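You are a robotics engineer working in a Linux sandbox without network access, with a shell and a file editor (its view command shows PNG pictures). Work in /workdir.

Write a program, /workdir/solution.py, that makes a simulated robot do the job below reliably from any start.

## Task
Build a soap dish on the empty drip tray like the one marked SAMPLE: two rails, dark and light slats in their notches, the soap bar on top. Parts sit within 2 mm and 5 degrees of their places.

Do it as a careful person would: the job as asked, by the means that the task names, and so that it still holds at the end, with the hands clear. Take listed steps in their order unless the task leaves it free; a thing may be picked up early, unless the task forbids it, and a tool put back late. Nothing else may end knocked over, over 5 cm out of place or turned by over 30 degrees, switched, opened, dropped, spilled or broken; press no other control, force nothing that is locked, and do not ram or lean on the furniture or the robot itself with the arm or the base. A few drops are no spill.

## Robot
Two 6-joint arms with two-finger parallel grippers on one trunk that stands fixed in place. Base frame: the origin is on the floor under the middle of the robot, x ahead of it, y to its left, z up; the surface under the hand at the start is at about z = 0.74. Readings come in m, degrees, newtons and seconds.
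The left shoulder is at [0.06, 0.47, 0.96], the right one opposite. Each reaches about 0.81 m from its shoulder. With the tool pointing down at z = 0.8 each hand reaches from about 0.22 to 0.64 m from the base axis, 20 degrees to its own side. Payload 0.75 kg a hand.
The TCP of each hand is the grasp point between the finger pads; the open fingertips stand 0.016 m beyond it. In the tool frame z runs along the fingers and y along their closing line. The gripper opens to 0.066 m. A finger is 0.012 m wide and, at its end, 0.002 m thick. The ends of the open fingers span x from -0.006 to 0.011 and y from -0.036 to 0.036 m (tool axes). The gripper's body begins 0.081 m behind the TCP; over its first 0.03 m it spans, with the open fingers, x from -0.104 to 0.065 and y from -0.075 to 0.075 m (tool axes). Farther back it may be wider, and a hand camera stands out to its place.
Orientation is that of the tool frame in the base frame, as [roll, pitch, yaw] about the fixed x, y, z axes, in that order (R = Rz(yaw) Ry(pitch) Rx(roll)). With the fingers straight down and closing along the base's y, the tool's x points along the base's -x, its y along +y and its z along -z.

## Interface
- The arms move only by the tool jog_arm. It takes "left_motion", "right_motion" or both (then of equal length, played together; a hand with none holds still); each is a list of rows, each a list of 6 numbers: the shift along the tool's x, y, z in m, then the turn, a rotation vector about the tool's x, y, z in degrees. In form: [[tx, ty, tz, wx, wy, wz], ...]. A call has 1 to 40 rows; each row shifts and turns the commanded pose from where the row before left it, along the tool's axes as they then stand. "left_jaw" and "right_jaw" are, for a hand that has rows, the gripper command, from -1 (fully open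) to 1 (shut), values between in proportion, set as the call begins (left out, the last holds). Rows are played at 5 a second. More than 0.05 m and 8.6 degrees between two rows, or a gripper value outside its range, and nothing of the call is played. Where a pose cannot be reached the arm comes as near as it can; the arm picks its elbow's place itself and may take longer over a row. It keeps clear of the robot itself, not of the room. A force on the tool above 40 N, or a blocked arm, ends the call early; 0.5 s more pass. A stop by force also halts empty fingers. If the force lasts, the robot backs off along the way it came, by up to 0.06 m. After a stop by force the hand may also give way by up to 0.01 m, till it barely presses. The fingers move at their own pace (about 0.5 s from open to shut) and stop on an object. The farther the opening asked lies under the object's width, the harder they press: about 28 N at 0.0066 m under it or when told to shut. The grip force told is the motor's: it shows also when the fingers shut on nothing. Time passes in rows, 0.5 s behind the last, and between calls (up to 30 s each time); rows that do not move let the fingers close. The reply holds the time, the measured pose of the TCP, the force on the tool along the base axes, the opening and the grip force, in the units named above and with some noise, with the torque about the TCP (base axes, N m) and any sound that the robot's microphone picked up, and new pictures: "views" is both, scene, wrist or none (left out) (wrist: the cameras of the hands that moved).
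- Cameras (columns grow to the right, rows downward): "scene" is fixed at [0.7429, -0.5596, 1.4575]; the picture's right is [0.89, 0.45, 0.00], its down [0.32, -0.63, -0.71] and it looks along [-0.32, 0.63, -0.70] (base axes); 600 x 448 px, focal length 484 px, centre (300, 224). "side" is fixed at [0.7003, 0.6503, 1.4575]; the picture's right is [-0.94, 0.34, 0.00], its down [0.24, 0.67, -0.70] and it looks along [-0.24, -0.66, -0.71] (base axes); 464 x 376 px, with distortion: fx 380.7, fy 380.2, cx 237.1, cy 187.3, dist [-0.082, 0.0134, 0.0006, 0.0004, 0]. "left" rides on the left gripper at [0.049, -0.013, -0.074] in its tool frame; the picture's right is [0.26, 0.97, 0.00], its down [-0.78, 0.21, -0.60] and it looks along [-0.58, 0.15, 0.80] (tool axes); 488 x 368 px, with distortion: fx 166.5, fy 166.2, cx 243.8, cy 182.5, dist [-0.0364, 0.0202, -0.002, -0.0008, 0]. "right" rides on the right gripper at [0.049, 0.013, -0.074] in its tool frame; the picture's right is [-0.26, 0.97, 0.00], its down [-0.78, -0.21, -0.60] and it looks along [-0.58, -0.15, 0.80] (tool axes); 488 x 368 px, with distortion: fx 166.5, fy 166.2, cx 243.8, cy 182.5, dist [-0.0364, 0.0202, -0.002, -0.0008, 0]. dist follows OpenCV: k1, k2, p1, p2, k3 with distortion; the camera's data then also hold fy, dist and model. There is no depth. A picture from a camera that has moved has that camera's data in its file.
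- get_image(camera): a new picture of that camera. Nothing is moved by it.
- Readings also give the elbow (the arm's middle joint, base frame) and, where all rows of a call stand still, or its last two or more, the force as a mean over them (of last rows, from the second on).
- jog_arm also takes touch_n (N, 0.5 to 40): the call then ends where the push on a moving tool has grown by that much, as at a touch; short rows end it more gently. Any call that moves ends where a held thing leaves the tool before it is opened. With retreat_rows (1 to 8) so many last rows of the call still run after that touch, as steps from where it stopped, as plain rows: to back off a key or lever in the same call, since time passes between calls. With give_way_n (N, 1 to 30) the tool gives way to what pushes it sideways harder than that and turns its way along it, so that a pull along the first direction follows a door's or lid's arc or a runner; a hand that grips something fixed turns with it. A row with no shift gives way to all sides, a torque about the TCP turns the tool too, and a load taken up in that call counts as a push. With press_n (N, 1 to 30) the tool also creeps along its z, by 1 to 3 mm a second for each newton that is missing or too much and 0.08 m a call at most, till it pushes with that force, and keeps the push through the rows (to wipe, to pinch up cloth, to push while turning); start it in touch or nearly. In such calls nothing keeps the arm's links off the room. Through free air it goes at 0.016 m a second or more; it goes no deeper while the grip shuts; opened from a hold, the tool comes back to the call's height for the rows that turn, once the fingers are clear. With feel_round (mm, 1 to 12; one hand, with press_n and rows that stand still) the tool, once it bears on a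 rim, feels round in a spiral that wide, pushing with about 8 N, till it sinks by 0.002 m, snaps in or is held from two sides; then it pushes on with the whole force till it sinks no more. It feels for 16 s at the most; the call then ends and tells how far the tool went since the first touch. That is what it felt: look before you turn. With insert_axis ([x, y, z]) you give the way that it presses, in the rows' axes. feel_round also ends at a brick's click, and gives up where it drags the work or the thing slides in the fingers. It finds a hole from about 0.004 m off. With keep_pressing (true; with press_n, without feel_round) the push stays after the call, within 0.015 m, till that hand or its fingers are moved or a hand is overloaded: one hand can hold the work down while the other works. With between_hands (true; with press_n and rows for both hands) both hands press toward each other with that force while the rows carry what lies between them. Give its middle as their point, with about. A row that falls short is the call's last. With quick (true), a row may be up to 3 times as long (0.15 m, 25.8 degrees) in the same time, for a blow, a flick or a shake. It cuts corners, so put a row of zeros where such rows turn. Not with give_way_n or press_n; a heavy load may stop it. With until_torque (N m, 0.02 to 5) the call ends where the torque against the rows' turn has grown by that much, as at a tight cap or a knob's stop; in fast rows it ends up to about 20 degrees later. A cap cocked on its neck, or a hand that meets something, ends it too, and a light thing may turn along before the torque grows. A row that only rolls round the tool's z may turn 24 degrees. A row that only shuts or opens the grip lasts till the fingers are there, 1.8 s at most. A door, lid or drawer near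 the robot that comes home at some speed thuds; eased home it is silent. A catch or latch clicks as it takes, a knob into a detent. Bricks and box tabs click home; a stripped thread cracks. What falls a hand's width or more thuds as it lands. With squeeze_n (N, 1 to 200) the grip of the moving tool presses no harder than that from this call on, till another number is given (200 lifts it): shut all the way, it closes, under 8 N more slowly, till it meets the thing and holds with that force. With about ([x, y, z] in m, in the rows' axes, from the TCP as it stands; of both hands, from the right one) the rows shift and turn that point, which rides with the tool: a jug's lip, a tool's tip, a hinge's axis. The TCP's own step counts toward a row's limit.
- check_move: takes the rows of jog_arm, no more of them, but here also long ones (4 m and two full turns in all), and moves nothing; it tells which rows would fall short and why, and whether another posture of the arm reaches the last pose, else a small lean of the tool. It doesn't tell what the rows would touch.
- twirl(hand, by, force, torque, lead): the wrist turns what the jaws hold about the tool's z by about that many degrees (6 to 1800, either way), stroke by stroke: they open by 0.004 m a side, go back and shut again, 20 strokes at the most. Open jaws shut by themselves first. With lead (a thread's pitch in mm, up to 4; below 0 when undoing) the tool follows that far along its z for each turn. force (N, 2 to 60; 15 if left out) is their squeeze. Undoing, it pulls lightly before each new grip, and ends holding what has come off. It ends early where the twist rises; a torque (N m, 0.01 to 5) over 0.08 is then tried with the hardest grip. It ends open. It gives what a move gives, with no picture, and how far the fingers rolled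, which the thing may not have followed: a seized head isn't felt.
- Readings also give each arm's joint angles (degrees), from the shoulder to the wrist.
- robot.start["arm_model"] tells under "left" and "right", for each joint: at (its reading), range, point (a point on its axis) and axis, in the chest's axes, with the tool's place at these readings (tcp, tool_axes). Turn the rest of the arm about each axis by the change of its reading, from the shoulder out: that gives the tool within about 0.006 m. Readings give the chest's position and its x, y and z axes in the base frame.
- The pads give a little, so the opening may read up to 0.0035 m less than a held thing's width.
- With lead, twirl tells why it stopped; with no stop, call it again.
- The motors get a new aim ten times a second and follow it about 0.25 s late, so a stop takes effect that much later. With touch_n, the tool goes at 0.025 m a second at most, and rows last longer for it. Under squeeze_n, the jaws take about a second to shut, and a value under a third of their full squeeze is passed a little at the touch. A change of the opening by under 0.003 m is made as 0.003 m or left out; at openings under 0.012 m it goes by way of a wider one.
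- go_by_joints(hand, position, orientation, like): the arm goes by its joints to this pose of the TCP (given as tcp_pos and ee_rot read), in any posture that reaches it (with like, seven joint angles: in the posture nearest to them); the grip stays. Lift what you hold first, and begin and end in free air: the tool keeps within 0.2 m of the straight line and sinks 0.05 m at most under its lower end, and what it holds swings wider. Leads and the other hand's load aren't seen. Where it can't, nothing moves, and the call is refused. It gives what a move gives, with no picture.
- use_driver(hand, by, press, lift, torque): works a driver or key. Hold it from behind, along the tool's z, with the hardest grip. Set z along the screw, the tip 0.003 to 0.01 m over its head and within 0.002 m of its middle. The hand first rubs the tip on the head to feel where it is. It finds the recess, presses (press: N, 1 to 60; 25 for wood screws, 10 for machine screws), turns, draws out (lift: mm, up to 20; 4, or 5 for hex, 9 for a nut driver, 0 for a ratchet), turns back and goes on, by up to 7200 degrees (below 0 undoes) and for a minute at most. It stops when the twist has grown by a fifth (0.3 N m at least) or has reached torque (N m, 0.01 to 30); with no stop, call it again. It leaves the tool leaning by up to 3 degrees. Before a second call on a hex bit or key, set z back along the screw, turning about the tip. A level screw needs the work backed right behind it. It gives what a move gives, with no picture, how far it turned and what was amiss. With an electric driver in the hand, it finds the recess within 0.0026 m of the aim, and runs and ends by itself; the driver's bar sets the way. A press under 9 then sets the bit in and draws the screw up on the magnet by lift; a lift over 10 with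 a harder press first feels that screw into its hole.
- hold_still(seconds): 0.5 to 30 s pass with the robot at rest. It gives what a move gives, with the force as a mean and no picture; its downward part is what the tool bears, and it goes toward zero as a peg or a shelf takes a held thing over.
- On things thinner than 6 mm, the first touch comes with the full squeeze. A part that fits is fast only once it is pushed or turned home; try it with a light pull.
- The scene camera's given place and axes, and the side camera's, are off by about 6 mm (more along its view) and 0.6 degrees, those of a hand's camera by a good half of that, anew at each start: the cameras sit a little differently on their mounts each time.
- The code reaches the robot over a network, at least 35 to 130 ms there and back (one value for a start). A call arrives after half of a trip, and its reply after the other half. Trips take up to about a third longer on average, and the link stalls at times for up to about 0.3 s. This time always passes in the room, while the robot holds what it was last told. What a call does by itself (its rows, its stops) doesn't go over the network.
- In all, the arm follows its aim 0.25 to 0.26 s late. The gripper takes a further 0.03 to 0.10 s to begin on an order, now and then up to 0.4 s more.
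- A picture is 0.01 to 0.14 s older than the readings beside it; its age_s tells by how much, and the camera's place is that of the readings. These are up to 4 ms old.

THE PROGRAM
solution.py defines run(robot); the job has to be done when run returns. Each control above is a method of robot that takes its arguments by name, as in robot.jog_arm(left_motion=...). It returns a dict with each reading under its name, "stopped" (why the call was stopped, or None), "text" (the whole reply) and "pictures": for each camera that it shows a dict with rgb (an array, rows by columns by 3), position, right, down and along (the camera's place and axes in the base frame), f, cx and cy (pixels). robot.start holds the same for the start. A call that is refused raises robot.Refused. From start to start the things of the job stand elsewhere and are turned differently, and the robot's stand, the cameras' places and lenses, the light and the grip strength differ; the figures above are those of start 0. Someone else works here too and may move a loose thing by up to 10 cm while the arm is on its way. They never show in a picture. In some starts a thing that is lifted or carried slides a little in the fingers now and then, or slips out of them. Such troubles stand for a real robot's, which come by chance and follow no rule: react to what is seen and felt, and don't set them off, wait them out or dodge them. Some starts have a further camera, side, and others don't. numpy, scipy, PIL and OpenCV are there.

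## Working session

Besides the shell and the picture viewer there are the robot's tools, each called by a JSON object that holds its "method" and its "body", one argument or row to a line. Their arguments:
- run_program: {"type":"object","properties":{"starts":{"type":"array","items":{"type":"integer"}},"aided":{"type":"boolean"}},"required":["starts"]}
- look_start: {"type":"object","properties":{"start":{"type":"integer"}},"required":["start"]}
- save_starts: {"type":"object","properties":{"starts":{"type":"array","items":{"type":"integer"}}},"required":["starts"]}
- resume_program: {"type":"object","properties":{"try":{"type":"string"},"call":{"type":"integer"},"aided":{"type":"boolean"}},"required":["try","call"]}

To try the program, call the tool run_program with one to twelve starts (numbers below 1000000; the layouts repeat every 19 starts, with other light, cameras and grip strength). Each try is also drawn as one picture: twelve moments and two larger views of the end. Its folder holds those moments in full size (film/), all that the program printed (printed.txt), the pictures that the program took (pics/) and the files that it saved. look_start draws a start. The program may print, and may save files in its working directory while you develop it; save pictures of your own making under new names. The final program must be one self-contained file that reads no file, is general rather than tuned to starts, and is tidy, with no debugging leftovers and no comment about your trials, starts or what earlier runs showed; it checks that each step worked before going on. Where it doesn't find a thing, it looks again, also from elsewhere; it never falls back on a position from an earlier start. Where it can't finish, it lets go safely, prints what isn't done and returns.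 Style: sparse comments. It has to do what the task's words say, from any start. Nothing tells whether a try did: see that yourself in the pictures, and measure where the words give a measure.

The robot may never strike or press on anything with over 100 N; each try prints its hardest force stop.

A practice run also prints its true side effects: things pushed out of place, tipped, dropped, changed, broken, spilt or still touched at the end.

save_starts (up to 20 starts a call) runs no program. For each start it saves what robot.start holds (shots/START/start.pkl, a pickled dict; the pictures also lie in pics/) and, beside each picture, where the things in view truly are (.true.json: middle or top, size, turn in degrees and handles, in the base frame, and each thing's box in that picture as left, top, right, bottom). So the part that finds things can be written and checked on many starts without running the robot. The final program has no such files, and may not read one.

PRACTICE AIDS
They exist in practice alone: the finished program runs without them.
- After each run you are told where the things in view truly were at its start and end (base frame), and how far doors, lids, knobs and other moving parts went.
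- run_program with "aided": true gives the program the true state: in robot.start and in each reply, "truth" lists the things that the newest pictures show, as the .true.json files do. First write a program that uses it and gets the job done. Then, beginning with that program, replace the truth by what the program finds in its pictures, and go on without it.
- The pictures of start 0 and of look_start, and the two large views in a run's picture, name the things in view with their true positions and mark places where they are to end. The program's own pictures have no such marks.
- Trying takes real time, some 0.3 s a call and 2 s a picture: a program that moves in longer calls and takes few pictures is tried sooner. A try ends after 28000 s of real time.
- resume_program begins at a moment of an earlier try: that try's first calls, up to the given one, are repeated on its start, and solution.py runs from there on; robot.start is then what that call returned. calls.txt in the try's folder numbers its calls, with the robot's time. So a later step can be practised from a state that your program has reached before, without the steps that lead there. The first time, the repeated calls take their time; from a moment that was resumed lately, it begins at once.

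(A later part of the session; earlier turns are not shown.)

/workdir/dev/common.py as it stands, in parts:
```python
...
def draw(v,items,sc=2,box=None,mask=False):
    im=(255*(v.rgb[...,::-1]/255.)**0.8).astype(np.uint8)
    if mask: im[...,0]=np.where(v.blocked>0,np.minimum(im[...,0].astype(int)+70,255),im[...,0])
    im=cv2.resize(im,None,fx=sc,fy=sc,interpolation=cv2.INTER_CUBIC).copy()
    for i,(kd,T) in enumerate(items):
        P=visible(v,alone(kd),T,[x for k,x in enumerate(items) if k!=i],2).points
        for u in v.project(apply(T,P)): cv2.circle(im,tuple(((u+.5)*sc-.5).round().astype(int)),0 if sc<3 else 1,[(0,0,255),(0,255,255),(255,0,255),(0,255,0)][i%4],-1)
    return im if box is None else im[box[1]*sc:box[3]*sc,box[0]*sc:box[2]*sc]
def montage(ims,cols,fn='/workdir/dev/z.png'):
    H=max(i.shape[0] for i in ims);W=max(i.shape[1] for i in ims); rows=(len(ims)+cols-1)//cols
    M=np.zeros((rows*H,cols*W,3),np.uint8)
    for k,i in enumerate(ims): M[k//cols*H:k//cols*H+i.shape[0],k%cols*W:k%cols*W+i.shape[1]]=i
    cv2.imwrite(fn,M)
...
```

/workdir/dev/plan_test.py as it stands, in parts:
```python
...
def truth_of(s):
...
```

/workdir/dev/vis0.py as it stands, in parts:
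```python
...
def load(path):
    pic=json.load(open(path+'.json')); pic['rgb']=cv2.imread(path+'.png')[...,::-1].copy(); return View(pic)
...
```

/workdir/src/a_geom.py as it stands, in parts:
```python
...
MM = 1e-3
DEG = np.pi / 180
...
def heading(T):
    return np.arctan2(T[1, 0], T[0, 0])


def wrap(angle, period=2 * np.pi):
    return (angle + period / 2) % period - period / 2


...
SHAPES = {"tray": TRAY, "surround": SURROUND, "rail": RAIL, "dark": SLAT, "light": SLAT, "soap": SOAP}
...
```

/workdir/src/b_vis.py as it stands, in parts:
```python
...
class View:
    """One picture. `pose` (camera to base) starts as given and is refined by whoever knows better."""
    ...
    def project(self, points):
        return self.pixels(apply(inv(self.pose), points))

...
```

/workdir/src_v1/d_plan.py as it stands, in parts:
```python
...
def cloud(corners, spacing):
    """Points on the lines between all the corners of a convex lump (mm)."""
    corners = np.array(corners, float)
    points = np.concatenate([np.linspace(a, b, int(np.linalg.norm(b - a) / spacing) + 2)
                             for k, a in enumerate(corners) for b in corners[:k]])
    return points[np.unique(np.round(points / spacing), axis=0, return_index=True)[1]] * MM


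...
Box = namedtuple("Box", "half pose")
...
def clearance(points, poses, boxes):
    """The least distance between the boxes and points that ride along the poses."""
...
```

```bash
cd /workdir && cat src/f_job.py dev/tr.py
```

```text
# ---------------------------------------------------------------- the job

DEPTH = {RAIL: 6.5 * MM, SLAT: 7 * MM, SOAP: 11 * MM}
# Where along a part the fingers may hold it to set it in, with what each place costs.
HOLDS = {RAIL: {-54 * MM: 0}, SLAT: {0 * MM: 0, -7 * MM: 0.8, -14 * MM: 2.5}, SOAP: {-12 * MM: 0, -24 * MM: 1}}
PITCH = {RAIL: 7 * DEG, SLAT: 0.0, SOAP: 0.0}
LEANS = np.array([42, 38, 33, 27]) * DEG
PICK_ROLLS = np.array([0, 5, -5, 10, -10, 15, 20, 24, 28, 32, 36]) * DEG
TABLE_TOP = Box(np.array([1.0, 1.0, 0.1]), shift(z=TABLE - 0.1))
LOOSE = spread(5, 5, 5, 4, 4, 4)
ON_TABLE = spread(1e3, 1e3, 0.5, 0.5, 0.3, 1e3)

Setting = namedtuple("Setting", "cost hand along lean goal roll seat")
Move = namedtuple("Move", "cost hand part start hold goal roll seat")


class Part:
    def __init__(self, kind, pose):
        self.kind, self.shape, self.pose = kind, SHAPES[kind], pose
        self.seat, self.moves = None, 0

    @property
    def box(self):
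        return Box(self.shape.half, self.pose)


def opening_for(shape, spare):
    return min(2 * shape.half[1] + spare, OPEN)


def inward(hand, pose):
    """The sign of the roll that tips a part's top toward the hand's shoulder."""
    return -np.sign(apply(inv(pose), shoulder(hand.side))[1])


def within_reach(hand, pose):
    away = (pose[:3, 3] - shoulder(hand.side)) * [1, 1, 0]
    return all(reachable(hand.joints(shift(*step) @ pose)) for step in (away / np.linalg.norm(away) * 4 * MM, (0, 0, 0.04)))


class Job:
    def __init__(self, robot):
        self.robot = robot
        self.hands = [Hand(robot, name) for name in SIDE]
        self.tray = None
        self.parts, self.clutter = [], []
        self.busy = None

    # ------------------------------------------------------------ planning

    def boxes(self, without=None):
        tray = [Box(TRAY.half, self.tray), Box(SURROUND.half, self.tray @ SURROUND_AT)]
        return [*STAND, *tray, *self.clutter, *(p.box for p in self.parts if p is not without)]

    def near(self, pose, without=None):
        """The shapes that may hide something at this pose."""
        things = [(p.shape, p.pose) for p in self.parts if p is not without]
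        return [t for t in things if np.linalg.norm(t[1][:3, 3] - pose[:3, 3]) < 0.14]

    def room(self, tool, part, spare):
        """What is left between the opened hand and everything but the part, on its way down to this pose."""
        poses, boxes = (tool, raised(tool, 12 * MM), raised(tool, 30 * MM)), self.boxes(part)
        return min(clearance(both_fingers(FINGER, opening_for(part.shape, spare)), poses, boxes),
                   clearance(PALM, poses, [TABLE_TOP, *boxes]) - 6 * MM)

    def best_pick(self, hand, part, pose, along, lean):
        """The cost, the part's pose seen from the better end, and the grasp; None if there is none."""
        found = []
        for start in ends(pose):
            for roll in PICK_ROLLS * inward(hand, start):
                hold = grasp(part.shape, along, DEPTH[part.shape], lean, roll)
                if within_reach(hand, start @ hold):
                    room = self.room(start @ hold, part, 16 * MM)
                    if room > 3 * MM:
                        found.append(((roll / (11 * DEG)) ** 2 + max(8 - room / MM, 0) * 0.4, start, hold))
                        break
        return min(found, key=lambda f: f[0], default=None)

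    def settings(self, seats, shape):
        """All the ways to hold a part over these seats, each with the least roll that brings it within reach."""
        loose = [p.box for p in self.parts if not p.seat and p.pose[2, 3] < TABLE + 14 * MM] + self.clutter
        points = hand_points(opening_for(shape, 10 * MM))
        for hand, seat, (along, penalty), lean in product(self.hands, seats, HOLDS[shape].items(), LEANS):
            hold = grasp(shape, along, DEPTH[shape], lean - PITCH[shape])
            for roll, goal in product(np.arange(0.1 if shape is SOAP else 10, 24, 1.5) * DEG, ends(self.tray @ seat.pose)):
                tool = goal @ tipped(shape, roll * inward(hand, goal)) @ hold
                if within_reach(hand, tool) and clearance(points, [tool], loose) > 4 * MM:
                    cost = max(roll / DEG - 10, 0) * 0.5 + penalty + 3 * abs(lean - 38 * DEG)
                    yield Setting(cost, hand, along, lean, goal, roll * inward(hand, goal), seat)
                    break

    def direct_moves(self, settings, part, pose):
        picks = {}
        for cost, hand, along, lean, goal, roll, seat in settings:
            if seat.kind == part.kind:
                if (hand, along, lean) not in picks:
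                    picks[hand, along, lean] = self.best_pick(hand, part, pose, along, lean)
                pick = picks[hand, along, lean]
                if pick:
                    yield Move(cost + pick[0] + 0.3 * (hand is not self.busy), hand, part, *pick[1:], goal, roll, seat)

    def free_spots(self, part):
        spots = [on_table(x, y, yaw, part.shape.half[2]) for x in np.arange(0.3, 0.53, 0.032)
                 for y in np.arange(-0.256, 0.26, 0.032) for yaw in np.array([-60, -30, 0, 30, 60]) * DEG]
        spots.sort(key=lambda spot: np.linalg.norm(spot[:3, 3] - part.pose[:3, 3]))
        outline, boxes = cloud(part.shape.corners / MM, 12), self.boxes(part)
        return [spot for spot in spots if clearance(outline, [spot], boxes) > 25 * MM]

    def staging_move(self, settings, part):
        """Takes a part to a spot on the table from where one of the best settings can take it on."""
        settings = sorted((s for s in settings if s.seat.kind == part.kind), key=lambda s: s.cost)[:4]
        picks, end = [], part.shape.half[0] - 12 * MM
        for hand, along, lean in product(self.hands, (0, -end / 2, -end), (15 * DEG, *LEANS)):
            pick = self.best_pick(hand, part, part.pose, along, lean)
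            if pick:
                picks.append((pick[0] + 2 * abs(lean - 33 * DEG) - 10 * along, hand, *pick[1:], along, lean))
        spots = self.free_spots(part) if picks and settings else []
        for slack, (cost, hand, start, hold, along, lean) in product((1, 4), sorted(picks, key=lambda p: p[0])[:4]):
            level = grasp(part.shape, along, DEPTH[part.shape], lean)
            for goal in (goal for spot in spots for goal in ends(spot)):
                if within_reach(hand, goal @ level) and self.room(goal @ level, part, 16 * MM) > 8 * MM:
                    for move in self.direct_moves(settings, part, goal):
                        if move.cost < settings[0].cost + slack:
                            return Move(cost + move.cost + 2.5 + 3 * part.moves, hand, part, start, hold, goal, 0.0, None)
        return None

    def choose(self, seats):
        parts = [p for p in self.parts if not p.seat and any(p.kind == seat.kind for seat in seats)]
        if not parts:
            raise Trouble(f"no {seats[0].kind} part is in sight")
        settings = list(self.settings(seats, parts[0].shape))
        moves = [move for part in parts for move in self.direct_moves(settings, part, part.pose)]
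        if min((m.cost for m in moves), default=99) > min((s.cost for s in settings), default=0) + 2.5:
            moves += filter(None, (self.staging_move(settings, part) for part in parts))
        if not moves:
            raise Trouble(f"no {seats[0].kind} part can be reached")
        return min(moves, key=lambda move: move.cost)

    # ------------------------------------------------------------ moving and looking

    def travel(self, hand, goal, opening=None, load=None):
        if self.busy not in (None, hand):
            self.park(self.busy)
        self.busy = hand
        points = hand_points(max(hand.gap, opening or 0))
        if load:
            points = np.concatenate([points, apply(inv(hand.hold), cloud(load.shape.corners / MM, 12))])
        hand.follow(route(hand, goal, points, [TABLE_TOP, *self.boxes(load)]), opening, rest=2)

    def park(self, hand):
        self.travel(hand, shift(0.29, 0.4 * hand.side, 0.98) @ facing(np.pi, 0))
        self.busy = None

    def viewpoint(self, hand, target, bearing=0.0, spin=0.0, distance=0.115):
        """A pose from which the hand's camera has the target in the clear half of its picture."""
        way = np.arctan2(*(target - shoulder(hand.side))[1::-1]) + bearing * hand.side
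        points, boxes = hand_points(OPEN), [TABLE_TOP, *self.boxes()]
        for further, lean in product((0, 0.04, 0.09), np.array([30, 36, 24, 42, 15, 48, 54, 5, 60]) * DEG):
            pose = shift(*target) @ facing(way, lean) @ turn("z", spin * hand.side) @ shift(-0.022, 0, -distance - further)
            q = hand.joints(pose)
            if reachable(q) and q[1] < 62 * DEG and clearance(points, [pose], boxes) > 20 * MM:
                return pose
        raise Trouble(f"the {hand.name} hand has no place to look from")

    def see_tray(self, hand, view, rough=None):
        seated = [(p.shape, p.seat.pose) for p in self.parts if p.seat]
        others = [(p.shape, p.pose) for p in self.parts if not p.seat]
        if rough is None:
            fit = fit_tray(view, self.tray, spread(1.5, 1.5, 1.5, 0.5, 0.5, 0.5), seated, others)
        else:
            fit = fit_tray(view, self.tray, rough, seated, others, inv(self.tray) @ view.pose)
        trace("see", hand, view)
        seen = hand.learn(view, fit, self.tray, spread(0.2, 0.2, 0.2, 0.12, 0.12, 0.12)) if fit.agree > 0.7 else fit.pose
        trace("tray", hand, view, fit, seen)
        return fit.agree > 0.7

    def calibrate(self, hand):
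        for k, (bearing, spin) in enumerate(((-15, 0), (-45, 35), (40, -15))):
            self.travel(hand, self.viewpoint(hand, self.tray[:3, 3], bearing * DEG, spin * DEG), OPEN)
            view = hand.look()
            if k == 0:
                view.blocked[:] = 0
                hand.mount, agree = find_mount(view, hand.mount, hand.gap)
                trace("mount", hand, agree, hand.gap, hand.mount[:3, 3] / MM)
                hand.place(view)
            self.see_tray(hand, view, spread(12, 12, 6, 3.5, 3.5, 3.5) if k == 0 else spread(6, 6, 4, 2, 2, 2))

    def see_part(self, hand, part, sigma, tries=1200):
        view = hand.look()
        fit = locate([view], part.shape, part.pose, sigma, self.near(part.pose, part), tries=tries)
        trace("part", hand, view, fit, part)
        if fit.agree < 0.5:
            raise Trouble(f"the {part.kind} part is not where it was seen")
        level = on_table(*fit.pose[:2, 3], heading(fit.pose), part.shape.half[2])
        part.pose = fit.pose
        if abs(fit.pose[2, 3] - level[2, 3]) < 7 * MM:
            free = refine([view], part.shape, fit.pose, fit.pose, LOOSE, self.near(part.pose, part), reaches=(1.0, 1.0))
            seen = hand.learn(view, free, level, ON_TABLE)
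            part.pose = on_table(*seen[:2, 3], heading(seen), part.shape.half[2])
            trace("learn", hand, free, level)

    def see_held(self, hand, part, tray=False):
        """Measures how the part sits in the fingers; they fix all but its slide and its pitch."""
        view = hand.look()
        part.pose = hand.pose @ inv(hand.hold)
        if tray:
            self.see_tray(hand, view)
        tip = apply(hand.hold, TIP)
        square = grasp(part.shape, tip[0], part.shape.half[2] - tip[2], np.arctan2(hand.hold[0, 2], -hand.hold[2, 2]))
        fit = locate([view], part.shape, hand.pose @ inv(square), spread(2.5, 0.5, 2, 0.7, 4, 0.7),
                     self.near(part.pose, part), shift(*tip), 500)
        trace("held", hand, view, fit, part)
        if fit.agree < 0.45:
            raise Trouble(f"the {part.kind} part is not seen in the fingers")
        part.pose, hand.hold = fit.pose, inv(fit.pose) @ hand.pose

    # ------------------------------------------------------------ handling

    def pick(self, move):
        hand, part, hold = move.hand, move.part, move.hold
        part.pose = move.start
        part.moves += 1
        self.travel(hand, raised(part.pose @ hold, 40 * MM), opening_for(part.shape, 16 * MM))
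        self.see_part(hand, part, spread(6, 6, 2, 0.7, 0.7, 3))
        hand.settle(raised(part.pose @ hold, 15 * MM), (3, 2, 3), step=8 * MM)
        self.see_part(hand, part, spread(2, 2, 1.5, 0.5, 0.5, 1), 500)
        hand.settle(part.pose @ hold, (1.8, 1.8, 1.2))
        trace("down", hand, part.pose @ hold)
        hand.grip(0)
        trace("shut", hand, part.pose @ hold)
        hand.hold = inv(part.pose) @ hand.pose
        if abs(hand.gap + 1 * MM - 2 * part.shape.half[1]) > 3 * MM:
            raise Trouble(f"the fingers missed the {part.kind} part")
        hand.go(raised(hand.pose, 30 * MM), step=10 * MM)
        self.see_held(hand, part)

    def release(self, hand, part):
        hand.relax()
        hand.grip(opening_for(part.shape, 10 * MM if part.shape is not SOAP else OPEN))
        hand.hold = None
        hand.go(raised(hand.pose, 12 * MM), raised(hand.pose, 35 * MM), step=8 * MM)

    def put_down(self, move):
        hand, part = move.hand, move.part
        self.travel(hand, raised(move.goal, 25 * MM) @ hand.hold, load=part)
        self.see_held(hand, part)
        hand.settle(raised(move.goal, 6 * MM) @ hand.hold, (4, 4, 2), step=8 * MM)
        hand.go(raised(move.goal, -2.5 * MM) @ hand.hold)
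        part.pose = on_table(*(hand.pose @ inv(hand.hold))[:2, 3], heading(move.goal), part.shape.half[2])
        self.release(hand, part)

    def offset(self, move, x, y, z, pitch=0.0):
        """The tool's pose with the gripped spot that far (mm) from its place; y leads away from the lower edge."""
        tip = shift(*apply(move.hand.hold, TIP))
        return (move.goal @ shift(x * MM, y * MM * np.sign(move.roll), z * MM) @ tipped(move.part.shape, move.roll)
                @ tip @ turn("y", pitch) @ inv(tip) @ move.hand.hold)

    def offset_now(self, move):
        tip = [apply(inv(move.goal) @ tool, TIP) for tool in (move.hand.pose, self.offset(move, 0, 0, 0))]
        return (tip[0] - tip[1]) / MM * [1, np.sign(move.roll), 1]

    def hover(self, move, x, y, z):
        hand, part, pitch = move.hand, move.part, PITCH[move.part.shape]
        self.travel(hand, self.offset(move, x, y, z + 18, pitch), load=part)
        self.see_held(hand, part, tray=True)
        hand.settle(self.offset(move, x, y, z + 3, pitch), (2.5, 2.5, 2.5), step=6 * MM)
        self.see_held(hand, part, tray=True)
        hand.settle(self.offset(move, x, y, z, pitch), (2, 1.5, 2))

    def set_rail(self, move):
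        """The far end dips into the groove and finds its wall and its end; then the rest follows."""
        hand = move.hand
        self.hover(move, -1.5, 2.5, 28)
        for steps in ([(-1.5, 2.5, 20), (-1.5, -1.5, 17), (-1.5, 0.5, 13.5)], [(3, 1.5, 12.5), (3, 1.5, 6), (1, 0, 2), (0.5, 0.8, -2)]):
            hand.go(*(self.offset(move, *step, PITCH[RAIL]) for step in steps), step=2 * MM)
            trace("step", hand, self, move)

    def set_slat(self, move):
        """The lower edge finds the notches' wall; then the slat slides along them till it drops over the rails."""
        hand = move.hand
        self.hover(move, 0, 2.5, 14)
        hand.go(self.offset(move, 0, 2.5, 6), step=2 * MM)
        for x, y in ((0, 2.5), (0, -2.5), (0, 0), (5, 0), (-5, 0), (0, -2.5), (7, 0), (-7, 0), (0, 2.5), (0, -4), (0, 0)):
            trace("step", hand, self, move)
            z = self.offset_now(move)[2]
            if z < 1.0:
                break
            hand.go(self.offset(move, x, y, z - 3.5), step=2 * MM)
        hand.go(self.offset(move, 0, 0.3, -3), step=2 * MM)
        trace("step", hand, self, move)

    def set_soap(self, move):
        hand = move.hand
        self.hover(move, 0, 0, 5)
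        hand.settle(self.offset(move, 0, 0, 1.5), (0.7, 0.7, 1.5), tries=12)
        trace("step", hand, self, move)

    def see_seated(self, hand, part, pose):
        part.pose = pose
        self.travel(hand, self.viewpoint(hand, (pose[:3, 3] + self.tray[:3, 3]) / 2, -40 * DEG, 0, 0.08), OPEN)
        view = hand.look()
        self.see_tray(hand, view)
        fit = locate([view], part.shape, pose, spread(2, 1.5, 3, 2, 3, 2), self.near(pose, part))
        trace("part", hand, view, fit, part)
        part.pose = fit.pose
        tips = part.shape.half * [[1, 0, 1], [-1, 0, 1]]
        return fit.agree > 0.5 and abs(apply(inv(pose) @ fit.pose, tips) - tips).max() < 2.5 * MM

    def carry_out(self, move):
        trace("move", move.hand, move)
        self.pick(move)
        if not move.seat:
            return self.put_down(move)
        {RAIL: self.set_rail, SLAT: self.set_slat, SOAP: self.set_soap}[move.part.shape](move)
        self.release(move.hand, move.part)
        if self.see_seated(move.hand, move.part, move.goal):
            move.part.seat = move.seat
        else:
            raise Trouble("not seated")

    def build(self, pattern):
        for seats in stages(pattern):
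            while True:
                empty = [seat for seat in seats if not any(p.seat and np.allclose(p.seat.pose, seat.pose) for p in self.parts)]
                if not empty:
                    break
                self.carry_out(self.choose(empty))
                trace("state", self)


import pickle, time
np.set_printoptions(precision=1, suppress=True, linewidth=170)
U = np.array([1e3] * 3 + [1 / DEG] * 3)
COUNT = [0]; LAGS = []; JOB = []; CALLS = [0]; LAST = [None]
NAMES = {RAIL: 'RAIL', SLAT: 'SLAT', SOAP: 'SOAP', TRAY: 'TRAY'}
BEFORE = [None]
def snap(tag, view, items, **more):
    COUNT[0] += 1
    d = dict(tag=tag, rgb=view.rgb, f=view.f, c=view.c, k=view.k, pose=view.pose, given=view.given, blocked=np.packbits(view.blocked),
             items=[(NAMES[s], T) for s, T in items if s in NAMES], truth=(LAST[0] or {}).get('truth'), call=CALLS[0], tray=JOB[0].tray, before=BEFORE[0],
             parts=[(p.kind, p.pose, p.seat and p.seat.pose) for p in JOB[0].parts], hands=[(h.name, h.q, h.pose, h.mount, h.gap, h.hold, h.error, h.force) for h in JOB[0].hands], busy=JOB[0].busy and JOB[0].busy.name, **more)
    pickle.dump(d, open('v%03d.pkl' % COUNT[0], 'wb'))
    return 'v%03d' % COUNT[0]
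def watch(robot):
    inner = robot.jog_arm
    class R:
        start = robot.start; Refused = robot.Refused
        def __getattr__(self, n):
            f = getattr(robot, n)
            def g(*a, **k):
                CALLS[0] += 1; LAST[0] = f(*a, **k); return LAST[0]
            return g
    return R()
def trace(tag, hand=None, *a):
    if tag == 'tray':
        view, fit, seen = a
        print('  tray', hand.name, 'agree %.2f' % fit.agree, 'inn', log(inv(JOB[0].tray) @ fit.pose) * U, 'res', log(inv(JOB[0].tray) @ seen) * U, 'err', hand.error[:6] / DEG, hand.error[6:9] / MM, round(hand.error[9] / DEG, 2), snap(tag, view, [(TRAY, JOB[0].tray)]))
    elif tag in ('part', 'held'):
        view, fit, part = a
        h = inv(fit.pose) @ hand.pose
        print('  ' + tag, part.kind, 'agree %.2f' % fit.agree, 'change', log(inv(part.pose) @ fit.pose) * U, 'z %.1f' % ((fit.pose[2, 3] - TABLE) / MM), 'tip', apply(h, TIP) / MM, 'lean %.1f' % (np.arctan2(h[0, 2], -h[2, 2]) / DEG),
              snap(tag, view, [(part.shape, fit.pose)], part=JOB[0].parts.index(part)), true_miss(part, fit.pose))
    elif tag == 'see':
        BEFORE[0] = a[0].pose
    elif tag == 'learn':
        print('    learn', log(inv(a[1]) @ a[0].pose) * U, 'err', hand.error[:6] / DEG, hand.error[6:9] / MM)
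    elif tag in ('down', 'shut'):
        print('  ' + tag, 'miss', (hand.pose[:3, 3] - a[0][:3, 3]) / MM, 'F', hand.force, 'gap %.1f' % (hand.gap / MM))
    elif tag == 'lag':
        LAGS.append(dict(hand=hand.name, path=np.array(a[0]), way=a[1], c=solve(hand.side, a[2][-1]), q=hand.q, held=hand.hold is not None, trim=hand.trim.copy(), caller=__import__('sys')._getframe(3).f_code.co_name))
    elif tag == 'step':
        print('  step', a[0].offset_now(a[1]), 'F', hand.force)
    elif tag == 'move':
        m = a[0]; tip = apply(m.hold, TIP)
        print('MOVE call', CALLS[0], 't', LAST[0] and LAST[0]['t'], m.part.kind, m.start[:2, 3] / MM, hand.name, 'cost %.1f' % m.cost, 'along %.0f' % (tip[0] / MM), 'lean %.0f' % (np.arcsin(m.hold[0, 2]) / DEG), 'pickroll %.0f' % (np.arcsin(m.hold[2, 1]) / DEG),
              'SEAT' if m.seat else 'STAGE', m.goal[:2, 3] / MM, 'yaw %.0f' % (heading(m.goal) / DEG), 'roll %.1f' % (m.roll / DEG))
    elif tag == 'state':
        save_state(hand, 'state%03d.pkl' % CALLS[0]); pickle.dump(LAGS, open('lags.pkl', 'wb'))
    else:
        print(tag, getattr(hand, 'name', hand), *a)
def from_truth(job, truth):
    JOB.append(job)
    for t in truth:
        n = t['name']; T = frame(rot('z', t['yaw'] * DEG), t['centre'])
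        if n == 'drip tray': job.tray = T
        elif 'rail' in n: job.parts.append(Part('rail', T))
        elif 'slat' in n: job.parts.append(Part(n.split()[0], T))
        elif 'soap bar' in n: job.parts.append(Part('soap', T))
        else: job.clutter.append(Box(np.array(t['size']) / 2, T))
def save_state(job, fn='state.pkl'):
    rest = {k: v for k, v in job.__dict__.items() if k not in ('robot', 'hands', 'parts', 'clutter', 'busy', 'views', 'fixed')}
    pickle.dump(dict(rest=rest, calls=CALLS[0], busy=job.busy and job.busy.name, parts=[{k: (tuple(v) if k == 'seat' and v else v) for k, v in p.__dict__.items() if k != 'shape'} for p in job.parts], clutter=[tuple(c) for c in job.clutter],
                     hands=[{k: v for k, v in h.__dict__.items() if k != 'robot'} for h in job.hands]), open(fn, 'wb'))
def load_state(robot, fn):
    d = pickle.load(open(fn, 'rb')); job = Job.__new__(Job); JOB.append(job); job.robot = robot
    job.__dict__.update(d['rest']); job.clutter = [Box(*c) for c in d['clutter']]; job.parts = []; CALLS[0] = d['calls']
    for p in d['parts']:
        P = Part(p['kind'], p['pose']); P.__dict__.update(p); P.seat = P.seat and Seat(*P.seat); job.parts.append(P)
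    job.hands = []
    for h in d['hands']:
        H = Hand.__new__(Hand); H.learnt_at = h['read']; H.__dict__.update(h); H.robot = robot; job.hands.append(H)
    job.busy = next((h for h in job.hands if h.name == d['busy']), None)
    return job
def true_miss(part, pose):
    T = [t for t in (LAST[0] or {}).get('truth', []) if ('rail' in t['name'] if part.kind == 'rail' else 'soap bar' in t['name'] if part.kind == 'soap' else t['name'].startswith(part.kind))]
    if not T: return ''
    t = min(T, key=lambda t: np.linalg.norm(t['centre'] - pose[:3, 3]))
    return 'TRUE %s %s d %s %.1f' % (np.array(t['centre']) * 1000, t.get('yaw'), (pose[:3, 3] - t['centre']) / MM, wrap(heading(pose) - t.get('yaw', 0) * DEG, np.pi) / DEG)
def kind_name(n):
    return 'rail' if 'rail' in n else 'soap' if 'soap bar' in n else n.split()[0] if 'slat' in n else None
def refresh(job):
    job.robot.get_image(camera='scene'); truth = LAST[0]['truth']
    for p in job.parts:
        T = [t for t in truth if kind_name(t['name']) == p.kind]
        if T and not p.seat:
            t = min(T, key=lambda t: np.linalg.norm(t['centre'] - p.pose[:3, 3]))
            if np.linalg.norm(t['centre'] - p.pose[:3, 3]) > .004 and not any(np.linalg.norm(t['centre'] - o.pose[:3, 3]) < .012 for o in job.parts if o is not p):
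                print('REFRESH', p.kind, p.pose[:3, 3] / MM, t); p.pose = frame(rot('z', t['yaw'] * DEG), t['centre'])
def aided_build(job, tries=4):
    for k in range(tries):
        try:
            job.build(['dark', 'light', 'dark', 'light', 'dark']); break
        except Trouble as e:
            print('TROUBLE', e); trace('state', job); h = job.busy
            if h:
                h.hold = None; h.go(raised(h.pose, .02), opening=.03); job.park(h)
            refresh(job)
    job.busy and job.park(job.busy)
```

```bash
cd /workdir && cat dev/common.py dev/t6.py dev/t7.py dev/vw.py dev/x4.py dev/x5.py dev/build.sh dev/plan_test.py; ls runs | tail -20; ls -la /tmp/det*
```

```text
import sys,pickle,json,time,glob,os
for f in sorted(glob.glob('/workdir/src/[%s]_*.py'%os.environ.get('SRC','a-z'))): exec(compile(open(f).read(),f,'exec'))
np.set_printoptions(precision=2,suppress=True,linewidth=170)
U=np.array([1e3]*3+[1/DEG]*3)
def draw(v,items,sc=2,box=None,mask=False):
    im=(255*(v.rgb[...,::-1]/255.)**0.8).astype(np.uint8)
    if mask: im[...,0]=np.where(v.blocked>0,np.minimum(im[...,0].astype(int)+70,255),im[...,0])
    im=cv2.resize(im,None,fx=sc,fy=sc,interpolation=cv2.INTER_CUBIC).copy()
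    for i,(kd,T) in enumerate(items):
        P=visible(v,alone(kd),T,[x for k,x in enumerate(items) if k!=i],2).points
        for u in v.project(apply(T,P)): cv2.circle(im,tuple(((u+.5)*sc-.5).round().astype(int)),0 if sc<3 else 1,[(0,0,255),(0,255,255),(255,0,255),(0,255,0)][i%4],-1)
    return im if box is None else im[box[1]*sc:box[3]*sc,box[0]*sc:box[2]*sc]
def montage(ims,cols,fn='/workdir/dev/z.png'):
    H=max(i.shape[0] for i in ims);W=max(i.shape[1] for i in ims); rows=(len(ims)+cols-1)//cols
    M=np.zeros((rows*H,cols*W,3),np.uint8)
    for k,i in enumerate(ims): M[k//cols*H:k//cols*H+i.shape[0],k%cols*W:k%cols*W+i.shape[1]]=i
    cv2.imwrite(fn,M)
def readpose(r,h): return frame(Rotation.from_euler('xyz',r[h+'_ee_rot'],degrees=True).as_matrix(),r[h+'_tcp_pos'])
import os; os.environ['SRC']='a-e'
exec(open('/workdir/dev/common.py').read())
exec(open('/workdir/dev/plan_test.py').read().split('\n',2)[2])
cv2.setNumThreads(1)
R={}
for s in map(int,sys.argv[2:]):
    st=pickle.load(open(f'shots/{s}/start.pkl','rb')); th=truth_of(s)
    for c in ('scene','side'):
        if c not in st['pictures']: continue
        v=View(st['pictures'][c]); t0=time.time()
        f=find_tray(v); t1=time.time(); sm=find_sample(v); bo=find_bottles(v); t2=time.time()
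        tones=np.array([np.median(x) if x else 9 for x in slat_tones(v,sm.pose)])
        for half,T in [(SURROUND.half,f.pose@EMPTY_TRAY[1].pose),(TRAY.half,f.pose),(np.array([.085,.06,.036]),sm.pose@shift(z=-.004)),(SOAP.half,sm.pose@stages('ddddd')[2][0].pose)]+[(np.array([.024,.024,.05]),b.pose) for b in bo]:
            v.block(apply(inv(v.pose)@T,lattice(half,(2,2,2))),1)
        region=(np.linalg.norm(GRID-f.pose[:2,3],axis=2)<.44)&(GRID[...,1]>f.pose[1,3]-.34)&(GRID[...,0]<.82)
        FOUND.clear(); P=find_parts(v,region); t3=time.time()
        t=[x for x in th if x['name']=='drip tray'][0]
        print(s,c,'tray %.2f'%f.agree,(f.pose[:2,3]-t['centre'][:2])/MM,'%.1f'%(wrap(heading(f.pose)+np.pi/2,np.pi)/DEG),'| sample %.2f'%sm.merit,((sm.pose-f.pose)[:2,3]/MM).round(),round(heading(sm.pose)/DEG),tones,
          '| b',len(bo),'t %.1f %.1f %.1f'%(t1-t0,t2-t1,t3-t2),flush=True)
        R[s,c]=(tuple(f),sm and tuple(sm),[tuple(b) for b in bo],list(FOUND))
pickle.dump(R,open(f'/tmp/det{sys.argv[1]}.pkl','wb'))
exec(open('/workdir/dev/common.py').read())
exec(open('/workdir/dev/plan_test.py').read())
np.set_printoptions(precision=2)
R={**pickle.load(open('/tmp/deta.pkl','rb')),**pickle.load(open('/tmp/detb.pkl','rb'))}
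good=[];bad=[]
for (s,c),(f,sm,bo,P) in sorted(R.items()):
    th=truth_of(s); t=[x for x in th if x['name']=='drip tray'][0]; off=f[0][:2,3]-t['centre'][:2]
    parts=[('rail' if 'rail' in x['name'] else 'soap' if 'soap' in x['name'] else x['name'].split()[0],np.array(x['centre'][:2]),x['yaw']*DEG) for x in th if any(k in x['name'] for k in ('rail','slat','soap bar'))]
    P=sorted(P,key=lambda p:-p[0]); K=[]
    for p in P:
        out=cloud(SHAPES[p[1]].corners/MM*[1,.5,.5],6)
        if clearance(out,[p[2]],[Box(SHAPES[k[1]].half,k[2]) for k in K])>0: K.append(p)
    line=[];used=set()
    for m,k,T in K:
        d=[np.linalg.norm(T[:2,3]-off-q[1]) for q in parts]; i=int(np.argmin(d))
        if d[i]<.02 and parts[i][0]==k and abs(wrap(heading(T)-parts[i][2],np.pi))<8*DEG: used.add(i); good.append((m,d[i]/MM,wrap(heading(T)-parts[i][2],np.pi)/DEG)); line+=['ok %s %.2f'%(k,m)] if m<1.3 else []
        else:
            bad.append(m); line+=['BAD %s %.2f (%.0f,%.0f) d%.0f %s'%(k,m,*(T[:2,3]-off)/MM,d[i]/MM,parts[i][0])] if m>.85 else []
    print(s,c,line,'MISSED',[(q[0],q[1]) for i,q in enumerate(parts) if i not in used] or '')
good=np.array(good); print(np.percentile(good,[0,5,50,95,100],axis=0).T, np.percentile(bad,[50,90,99,100]))
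# usage: vw.py run_dir n n n ... [-s scale] [-c cols] [-b x0,y0,x1,y1] [-r raw]
exec(open('/workdir/dev/common.py').read())
import argparse
def loadview(fn):
    d=pickle.load(open(fn,'rb'))
    v=View(dict(right=[1,0,0],down=[0,1,0],along=[0,0,1],position=[0,0,0],rgb=d['rgb'],f=d['f'][0],fy=d['f'][1],cx=d['c'][0],cy=d['c'][1],dist=d['k']))
    v.pose=d['pose']; v.given=d['given']; v.blocked=np.unpackbits(d['blocked'])[:v.blocked.size].reshape(v.blocked.shape).copy()
    return v,[Body(d['parts'][d['part']][0] if 'part' in d else {'SLAT':'dark'}.get(s,s.lower()),T) for s,T in d['items']],d
if __name__=='__main__' and 'vw.py' in sys.argv[0]:
    ap=argparse.ArgumentParser(); ap.add_argument('run'); ap.add_argument('n',nargs='+',type=int); ap.add_argument('-s',type=int,default=1); ap.add_argument('-c',type=int,default=3); ap.add_argument('-b'); ap.add_argument('-r',action='store_true')
    a=ap.parse_args(); ims=[]
    for n in a.n:
        v,items,d=loadview(f'{a.run}/v{n:03d}.pkl'); im=draw(v,[] if a.r else items,a.s,a.b and list(map(int,a.b.split(',')))).copy()
        cv2.putText(im,f'{n} {d["tag"]}',(4,14),0,.5,(255,255,255)); ims.append(im)
    montage(ims,min(a.c,len(ims)))


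def run(robot):
    robot = watch(robot)
    job = Job(robot); from_truth(job, robot.start['truth'])
    left, right = job.hands
    job.park(right)
    job.calibrate(left)
    job.calibrate(right)
    trace('state', job)
    aided_build(job)


def run(robot):
    robot = watch(robot)
    job = load_state(robot, '/workdir/runs/015_start0/state071.pkl')
    aided_build(job)
#!/bin/bash
cd /workdir; cat src/[a-z]_*.py "$@" > solution.py; python -c "import ast;ast.parse(open('solution.py').read())"
exec(open('/workdir/dev/common.py').read())
exec(open('/workdir/dev/tr.py').read())
def truth_of(s):
    th={}
    for c in ['scene','side','left','right']:
        try: t=json.load(open(f'/workdir/shots/{s}/pics/000_{c}.true.json'))
        except: continue
        for x in t['things']: th[(x['name'],tuple(x['centre']))]=x
    L=list(th.values())
    if not any(x['name']=='drip tray' for x in L): L.append(dict(name='drip tray',centre=[.638,.08,.748],yaw=-90))
    return L
class Fake: pass
if 'plan_test' in sys.argv[0]:
  for s in map(int,sys.argv[1:]) if len(sys.argv)>1 else range(19):
    r=Fake(); r.start=pickle.load(open(f'/workdir/shots/{s}/start.pkl','rb'))
    job=Job(r); from_truth(job,truth_of(s)); print('---',s,len(job.parts),len(job.clutter)); t0=time.time()
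    def carry(m):
        trace('move',m.hand,m); m.part.pose=m.goal; m.part.seat=m.seat; m.part.moves+=1; job.busy=m.hand
    job.carry_out=carry; save_state=lambda *a:None
    try: job.build(['dark','light','dark','light','dark'])
    except Trouble as e: print('TROUBLE',e)
    print('time %.1f'%(time.time()-t0))
002_start0
003_start0
004_start0
005_start0
005_start1
005_start2
006_start0
007_start0
008_start0
009_start0
010_start0
011_start0
012_start0
013_start0
014_start0
015_start0
016_start0
-rw-r--r-- 1 agent agent 188244 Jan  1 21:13 /tmp/deta.pkl
-rw-r--r-- 1 agent agent 168501 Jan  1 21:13 /tmp/detb.pkl
```

```bash
cd /workdir && cat > dev/t7.py <<'EOF'
import os; os.environ['SRC']='a-e'
exec(open('/workdir/dev/common.py').read())
exec(open('/workdir/dev/plan_test.py').read().split('\n',2)[2])
R={**pickle.load(open('/tmp/deta.pkl','rb')),**pickle.load(open('/tmp/detb.pkl','rb'))}
good=[];bad=[]
for (s,c),(f,sm,bo,P) in sorted(R.items()):
    th=truth_of(s); t=[x for x in th if x['name']=='drip tray'][0]; off=f[0][:2,3]-t['centre'][:2]
    parts=[('rail' if 'rail' in x['name'] else 'soap' if 'soap' in x['name'] else x['name'].split()[0],np.array(x['centre'][:2]),x['yaw']*DEG) for x in th if any(k in x['name'] for k in ('rail','slat','soap bar'))]
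    P=sorted(P,key=lambda p:-p[0]); K=[]
    for p in P:
        out=cloud(SHAPES[p[1]].corners/MM*[1,.5,.5],6)
        if clearance(out,[p[2]],[Box(SHAPES[k[1]].half,k[2]) for k in K])>0: K.append(p)
    line=[];used=set()
    for m,k,T,*ft in K:
        d=[np.linalg.norm(T[:2,3]-off-q[1]) for q in parts]; i=int(np.argmin(d))
        if d[i]<.02 and parts[i][0]==k and abs(wrap(heading(T)-parts[i][2],np.pi))<8*DEG: used.add(i); good.append((m,*ft,d[i]/MM,wrap(heading(T)-parts[i][2],np.pi)/DEG)); line+=['ok %s %.2f'%(k,m)] if m<1.0 else []
        else:
            bad.append((m,*ft)); line+=['BAD %s %.2f (%.0f,%.0f) d%.0f %s'%(k,m,*(T[:2,3]-off)/MM,d[i]/MM,parts[i][0])] if m>.8 else []
    miss=[(q[0],(q[1]/MM).round().tolist()) for i,q in enumerate(parts) if i not in used]
    if line or miss: print(s,c,line,miss or '')
good=np.array(good); print(np.percentile(good,[0,5,50,95,100],axis=0).T); print(np.percentile(bad,[50,90,99,100],axis=0).T,len(good),len(bad))
EOF
python dev/t7.py
```

```text
0 scene ['ok rail 0.61'] 
0 side ['BAD rail 0.80 (681,176) d6 light', 'ok rail 0.66'] [('light', [687.0, 174.0])]
1 scene ['ok rail 0.88', 'ok rail 0.85'] 
2 scene ['BAD rail 0.83 (206,167) d174 dark'] 
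2 side ['ok rail 0.68', 'ok rail 0.64'] [('dark', [349.0, 36.0]), ('light', [651.0, 166.0])]
3 scene ['ok rail 0.95', 'BAD rail 0.85 (764,-61) d231 light'] 
3 side ['ok rail 0.97', 'BAD light 0.83 (710,94) d123 light', 'ok light 0.68'] [('rail', [456.0, -133.0])]
4 scene ['ok rail 0.98', 'BAD rail 0.84 (222,-221) d138 dark'] 
4 side ['BAD dark 1.13 (499,-12) d14 rail', 'ok light 0.93', 'BAD dark 0.88 (758,314) d261 light'] [('rail', [490.0, -2.0])]
5 scene ['ok light 0.78'] 
5 side ['ok rail 0.98', 'ok light 0.93', 'ok rail 0.79'] 
6 scene ['BAD rail 0.90 (445,-38) d8 light', 'ok rail 0.77', 'ok rail 0.32'] [('light', [573.0, 292.0])]
7 scene ['BAD light 0.84 (745,-17) d194 soap', 'ok rail 0.75'] 
7 side ['BAD rail 1.07 (205,161) d177 dark', 'BAD light 1.05 (757,35) d167 soap', 'BAD dark 1.03 (343,-167) d18 rail', 'ok dark 0.96', 'BAD rail 0.86 (497,-55) d21 rail', 'BAD rail 0.81 (379,-30) d12 light'] [('rail', [330.0, -154.0]), ('rail', [496.0, -34.0]), ('dark', [484.0, 88.0]), ('light', [368.0, -32.0])]
8 scene ['BAD dark 0.96 (363,320) d188 light'] 
8 side ['BAD dark 0.82 (591,87) d46 soap', 'BAD rail 0.81 (215,209) d141 light', 'ok rail 0.52', 'ok rail 0.18'] [('light', [541.0, 248.0]), ('light', [334.0, 134.0])]
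9 scene ['ok rail 0.71'] [('light', [512.0, 156.0]), ('light', [497.0, 264.0])]
9 side ['BAD rail 0.92 (359,412) d113 dark', 'BAD dark 0.86 (720,312) d37 soap'] 
10 scene ['BAD soap 0.90 (665,317) d2 soap', 'BAD rail 0.84 (211,291) d143 dark', 'BAD dark 0.81 (797,431) d174 soap', 'ok rail 0.77', 'ok rail 0.41'] [('light', [535.0, 298.0]), ('light', [335.0, 45.0]), ('soap', [664.0, 319.0])]
10 side ['ok rail 0.87', 'BAD rail 0.86 (208,-91) d186 light'] [('light', [335.0, 45.0])]
11 scene ['BAD light 1.03 (693,153) d78 soap', 'BAD dark 0.85 (475,-22) d22 light', 'ok light 0.78', 'ok rail 0.34'] [('light', [464.0, -3.0]), ('soap', [725.0, 224.0])]
11 side ['ok dark 0.86', 'ok dark 0.77', 'ok rail 0.75', 'ok rail 0.68', 'ok light 0.51'] [('light', [615.0, 262.0]), ('dark', [342.0, 164.0]), ('soap', [725.0, 224.0])]
12 scene ['BAD rail 0.89 (751,-164) d293 rail', 'BAD dark 0.84 (632,99) d18 rail', 'BAD rail 0.81 (467,270) d101 dark', 'ok rail 0.77'] [('rail', [624.0, 115.0]), ('dark', [512.0, 180.0])]
12 side ['BAD rail 1.02 (579,159) d6 light', 'BAD dark 1.02 (633,127) d15 rail', 'ok rail 0.79'] [('rail', [624.0, 115.0])]
13 scene ['BAD rail 0.90 (387,33) d21 rail', 'BAD rail 0.86 (210,185) d116 light'] [('rail', [368.0, 42.0]), ('rail', [581.0, -208.0]), ('light', [322.0, 151.0])]
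13 side ['ok rail 0.83', 'ok light 0.59'] 
14 scene ['BAD dark 1.03 (329,-132) d22 rail', 'BAD rail 1.00 (304,66) d15 light'] [('rail', [307.0, -133.0]), ('light', [293.0, 56.0])]
14 side ['BAD rail 0.96 (514,93) d14 light', 'BAD rail 0.83 (397,220) d24 dark', 'ok dark 0.82', 'BAD rail 0.81 (218,209) d171 light', 'ok dark 0.73', 'ok light 0.62', 'ok rail 0.41', 'ok rail 0.34'] [('light', [504.0, 104.0])]
15 scene ['ok rail 0.86', 'BAD rail 0.82 (215,-283) d154 rail', 'ok rail 0.56'] 
15 side ['BAD rail 0.82 (206,89) d112 light', 'ok rail 0.81'] 
16 scene ['ok rail 0.89'] 
16 side ['BAD rail 0.99 (488,85) d13 light'] [('rail', [455.0, -264.0]), ('light', [495.0, -78.0])]
17 scene ['BAD dark 0.81 (428,336) d191 dark', 'ok rail 0.75', 'ok rail 0.41'] [('light', [446.0, 14.0])]
17 side ['ok light 0.82'] 
18 scene ['BAD light 1.17 (720,26) d203 light', 'ok rail 0.42'] 
18 side ['BAD rail 0.87 (427,55) d22 dark', 'BAD dark 0.84 (459,135) d19 dark', 'ok dark 0.58'] [('rail', [338.0, -168.0]), ('dark', [448.0, 120.0])]
[[ 0.18  0.62  1.44  1.64  1.68]
 [ 0.    0.28  0.91  1.    1.  ]
 [ 0.39  0.6   0.83  0.95  0.99]
 [ 0.08  0.19  0.68  3.41  5.71]
 [ 0.16  0.73  2.8  11.08 18.05]
 [-7.47 -1.85  0.02  1.84  5.97]]
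[[0.47 0.83 1.05 1.17]
 [0.4  0.62 0.84 0.9 ]
 [0.41 0.65 0.83 0.89]
 [2.31 4.48 7.74 9.  ]] 267 324
```

```bash
cd /workdir && cat > dev/t13.py <<'EOF'
import os; os.environ['SRC']='a-e'
exec(open('/workdir/dev/common.py').read())
ims=[]
for a in sys.argv[1:]:
    s,c=a.split(':')
    st=pickle.load(open(f'shots/{s}/start.pkl','rb')); v=View(st['pictures'][c])
    uv=v.project(np.array([[.27,-.3,.74],[.27,.33,.74],[.8,-.3,.74],[.8,.33,.74]])); lo=np.maximum(uv.min(0),0).astype(int); hi=uv.max(0).astype(int)
    im=draw(v,[],2,(*lo,*hi)); w=cv2.resize((np.dstack([v.soapy,v.wooden,v.wooden])*255).astype(np.uint8),None,fx=2,fy=2)[lo[1]*2:hi[1]*2,lo[0]*2:hi[0]*2]
    ims+=[im,w]
montage(ims,2)
EOF
python dev/t13.py 11:scene 7:side
```

```text
(no output)
```

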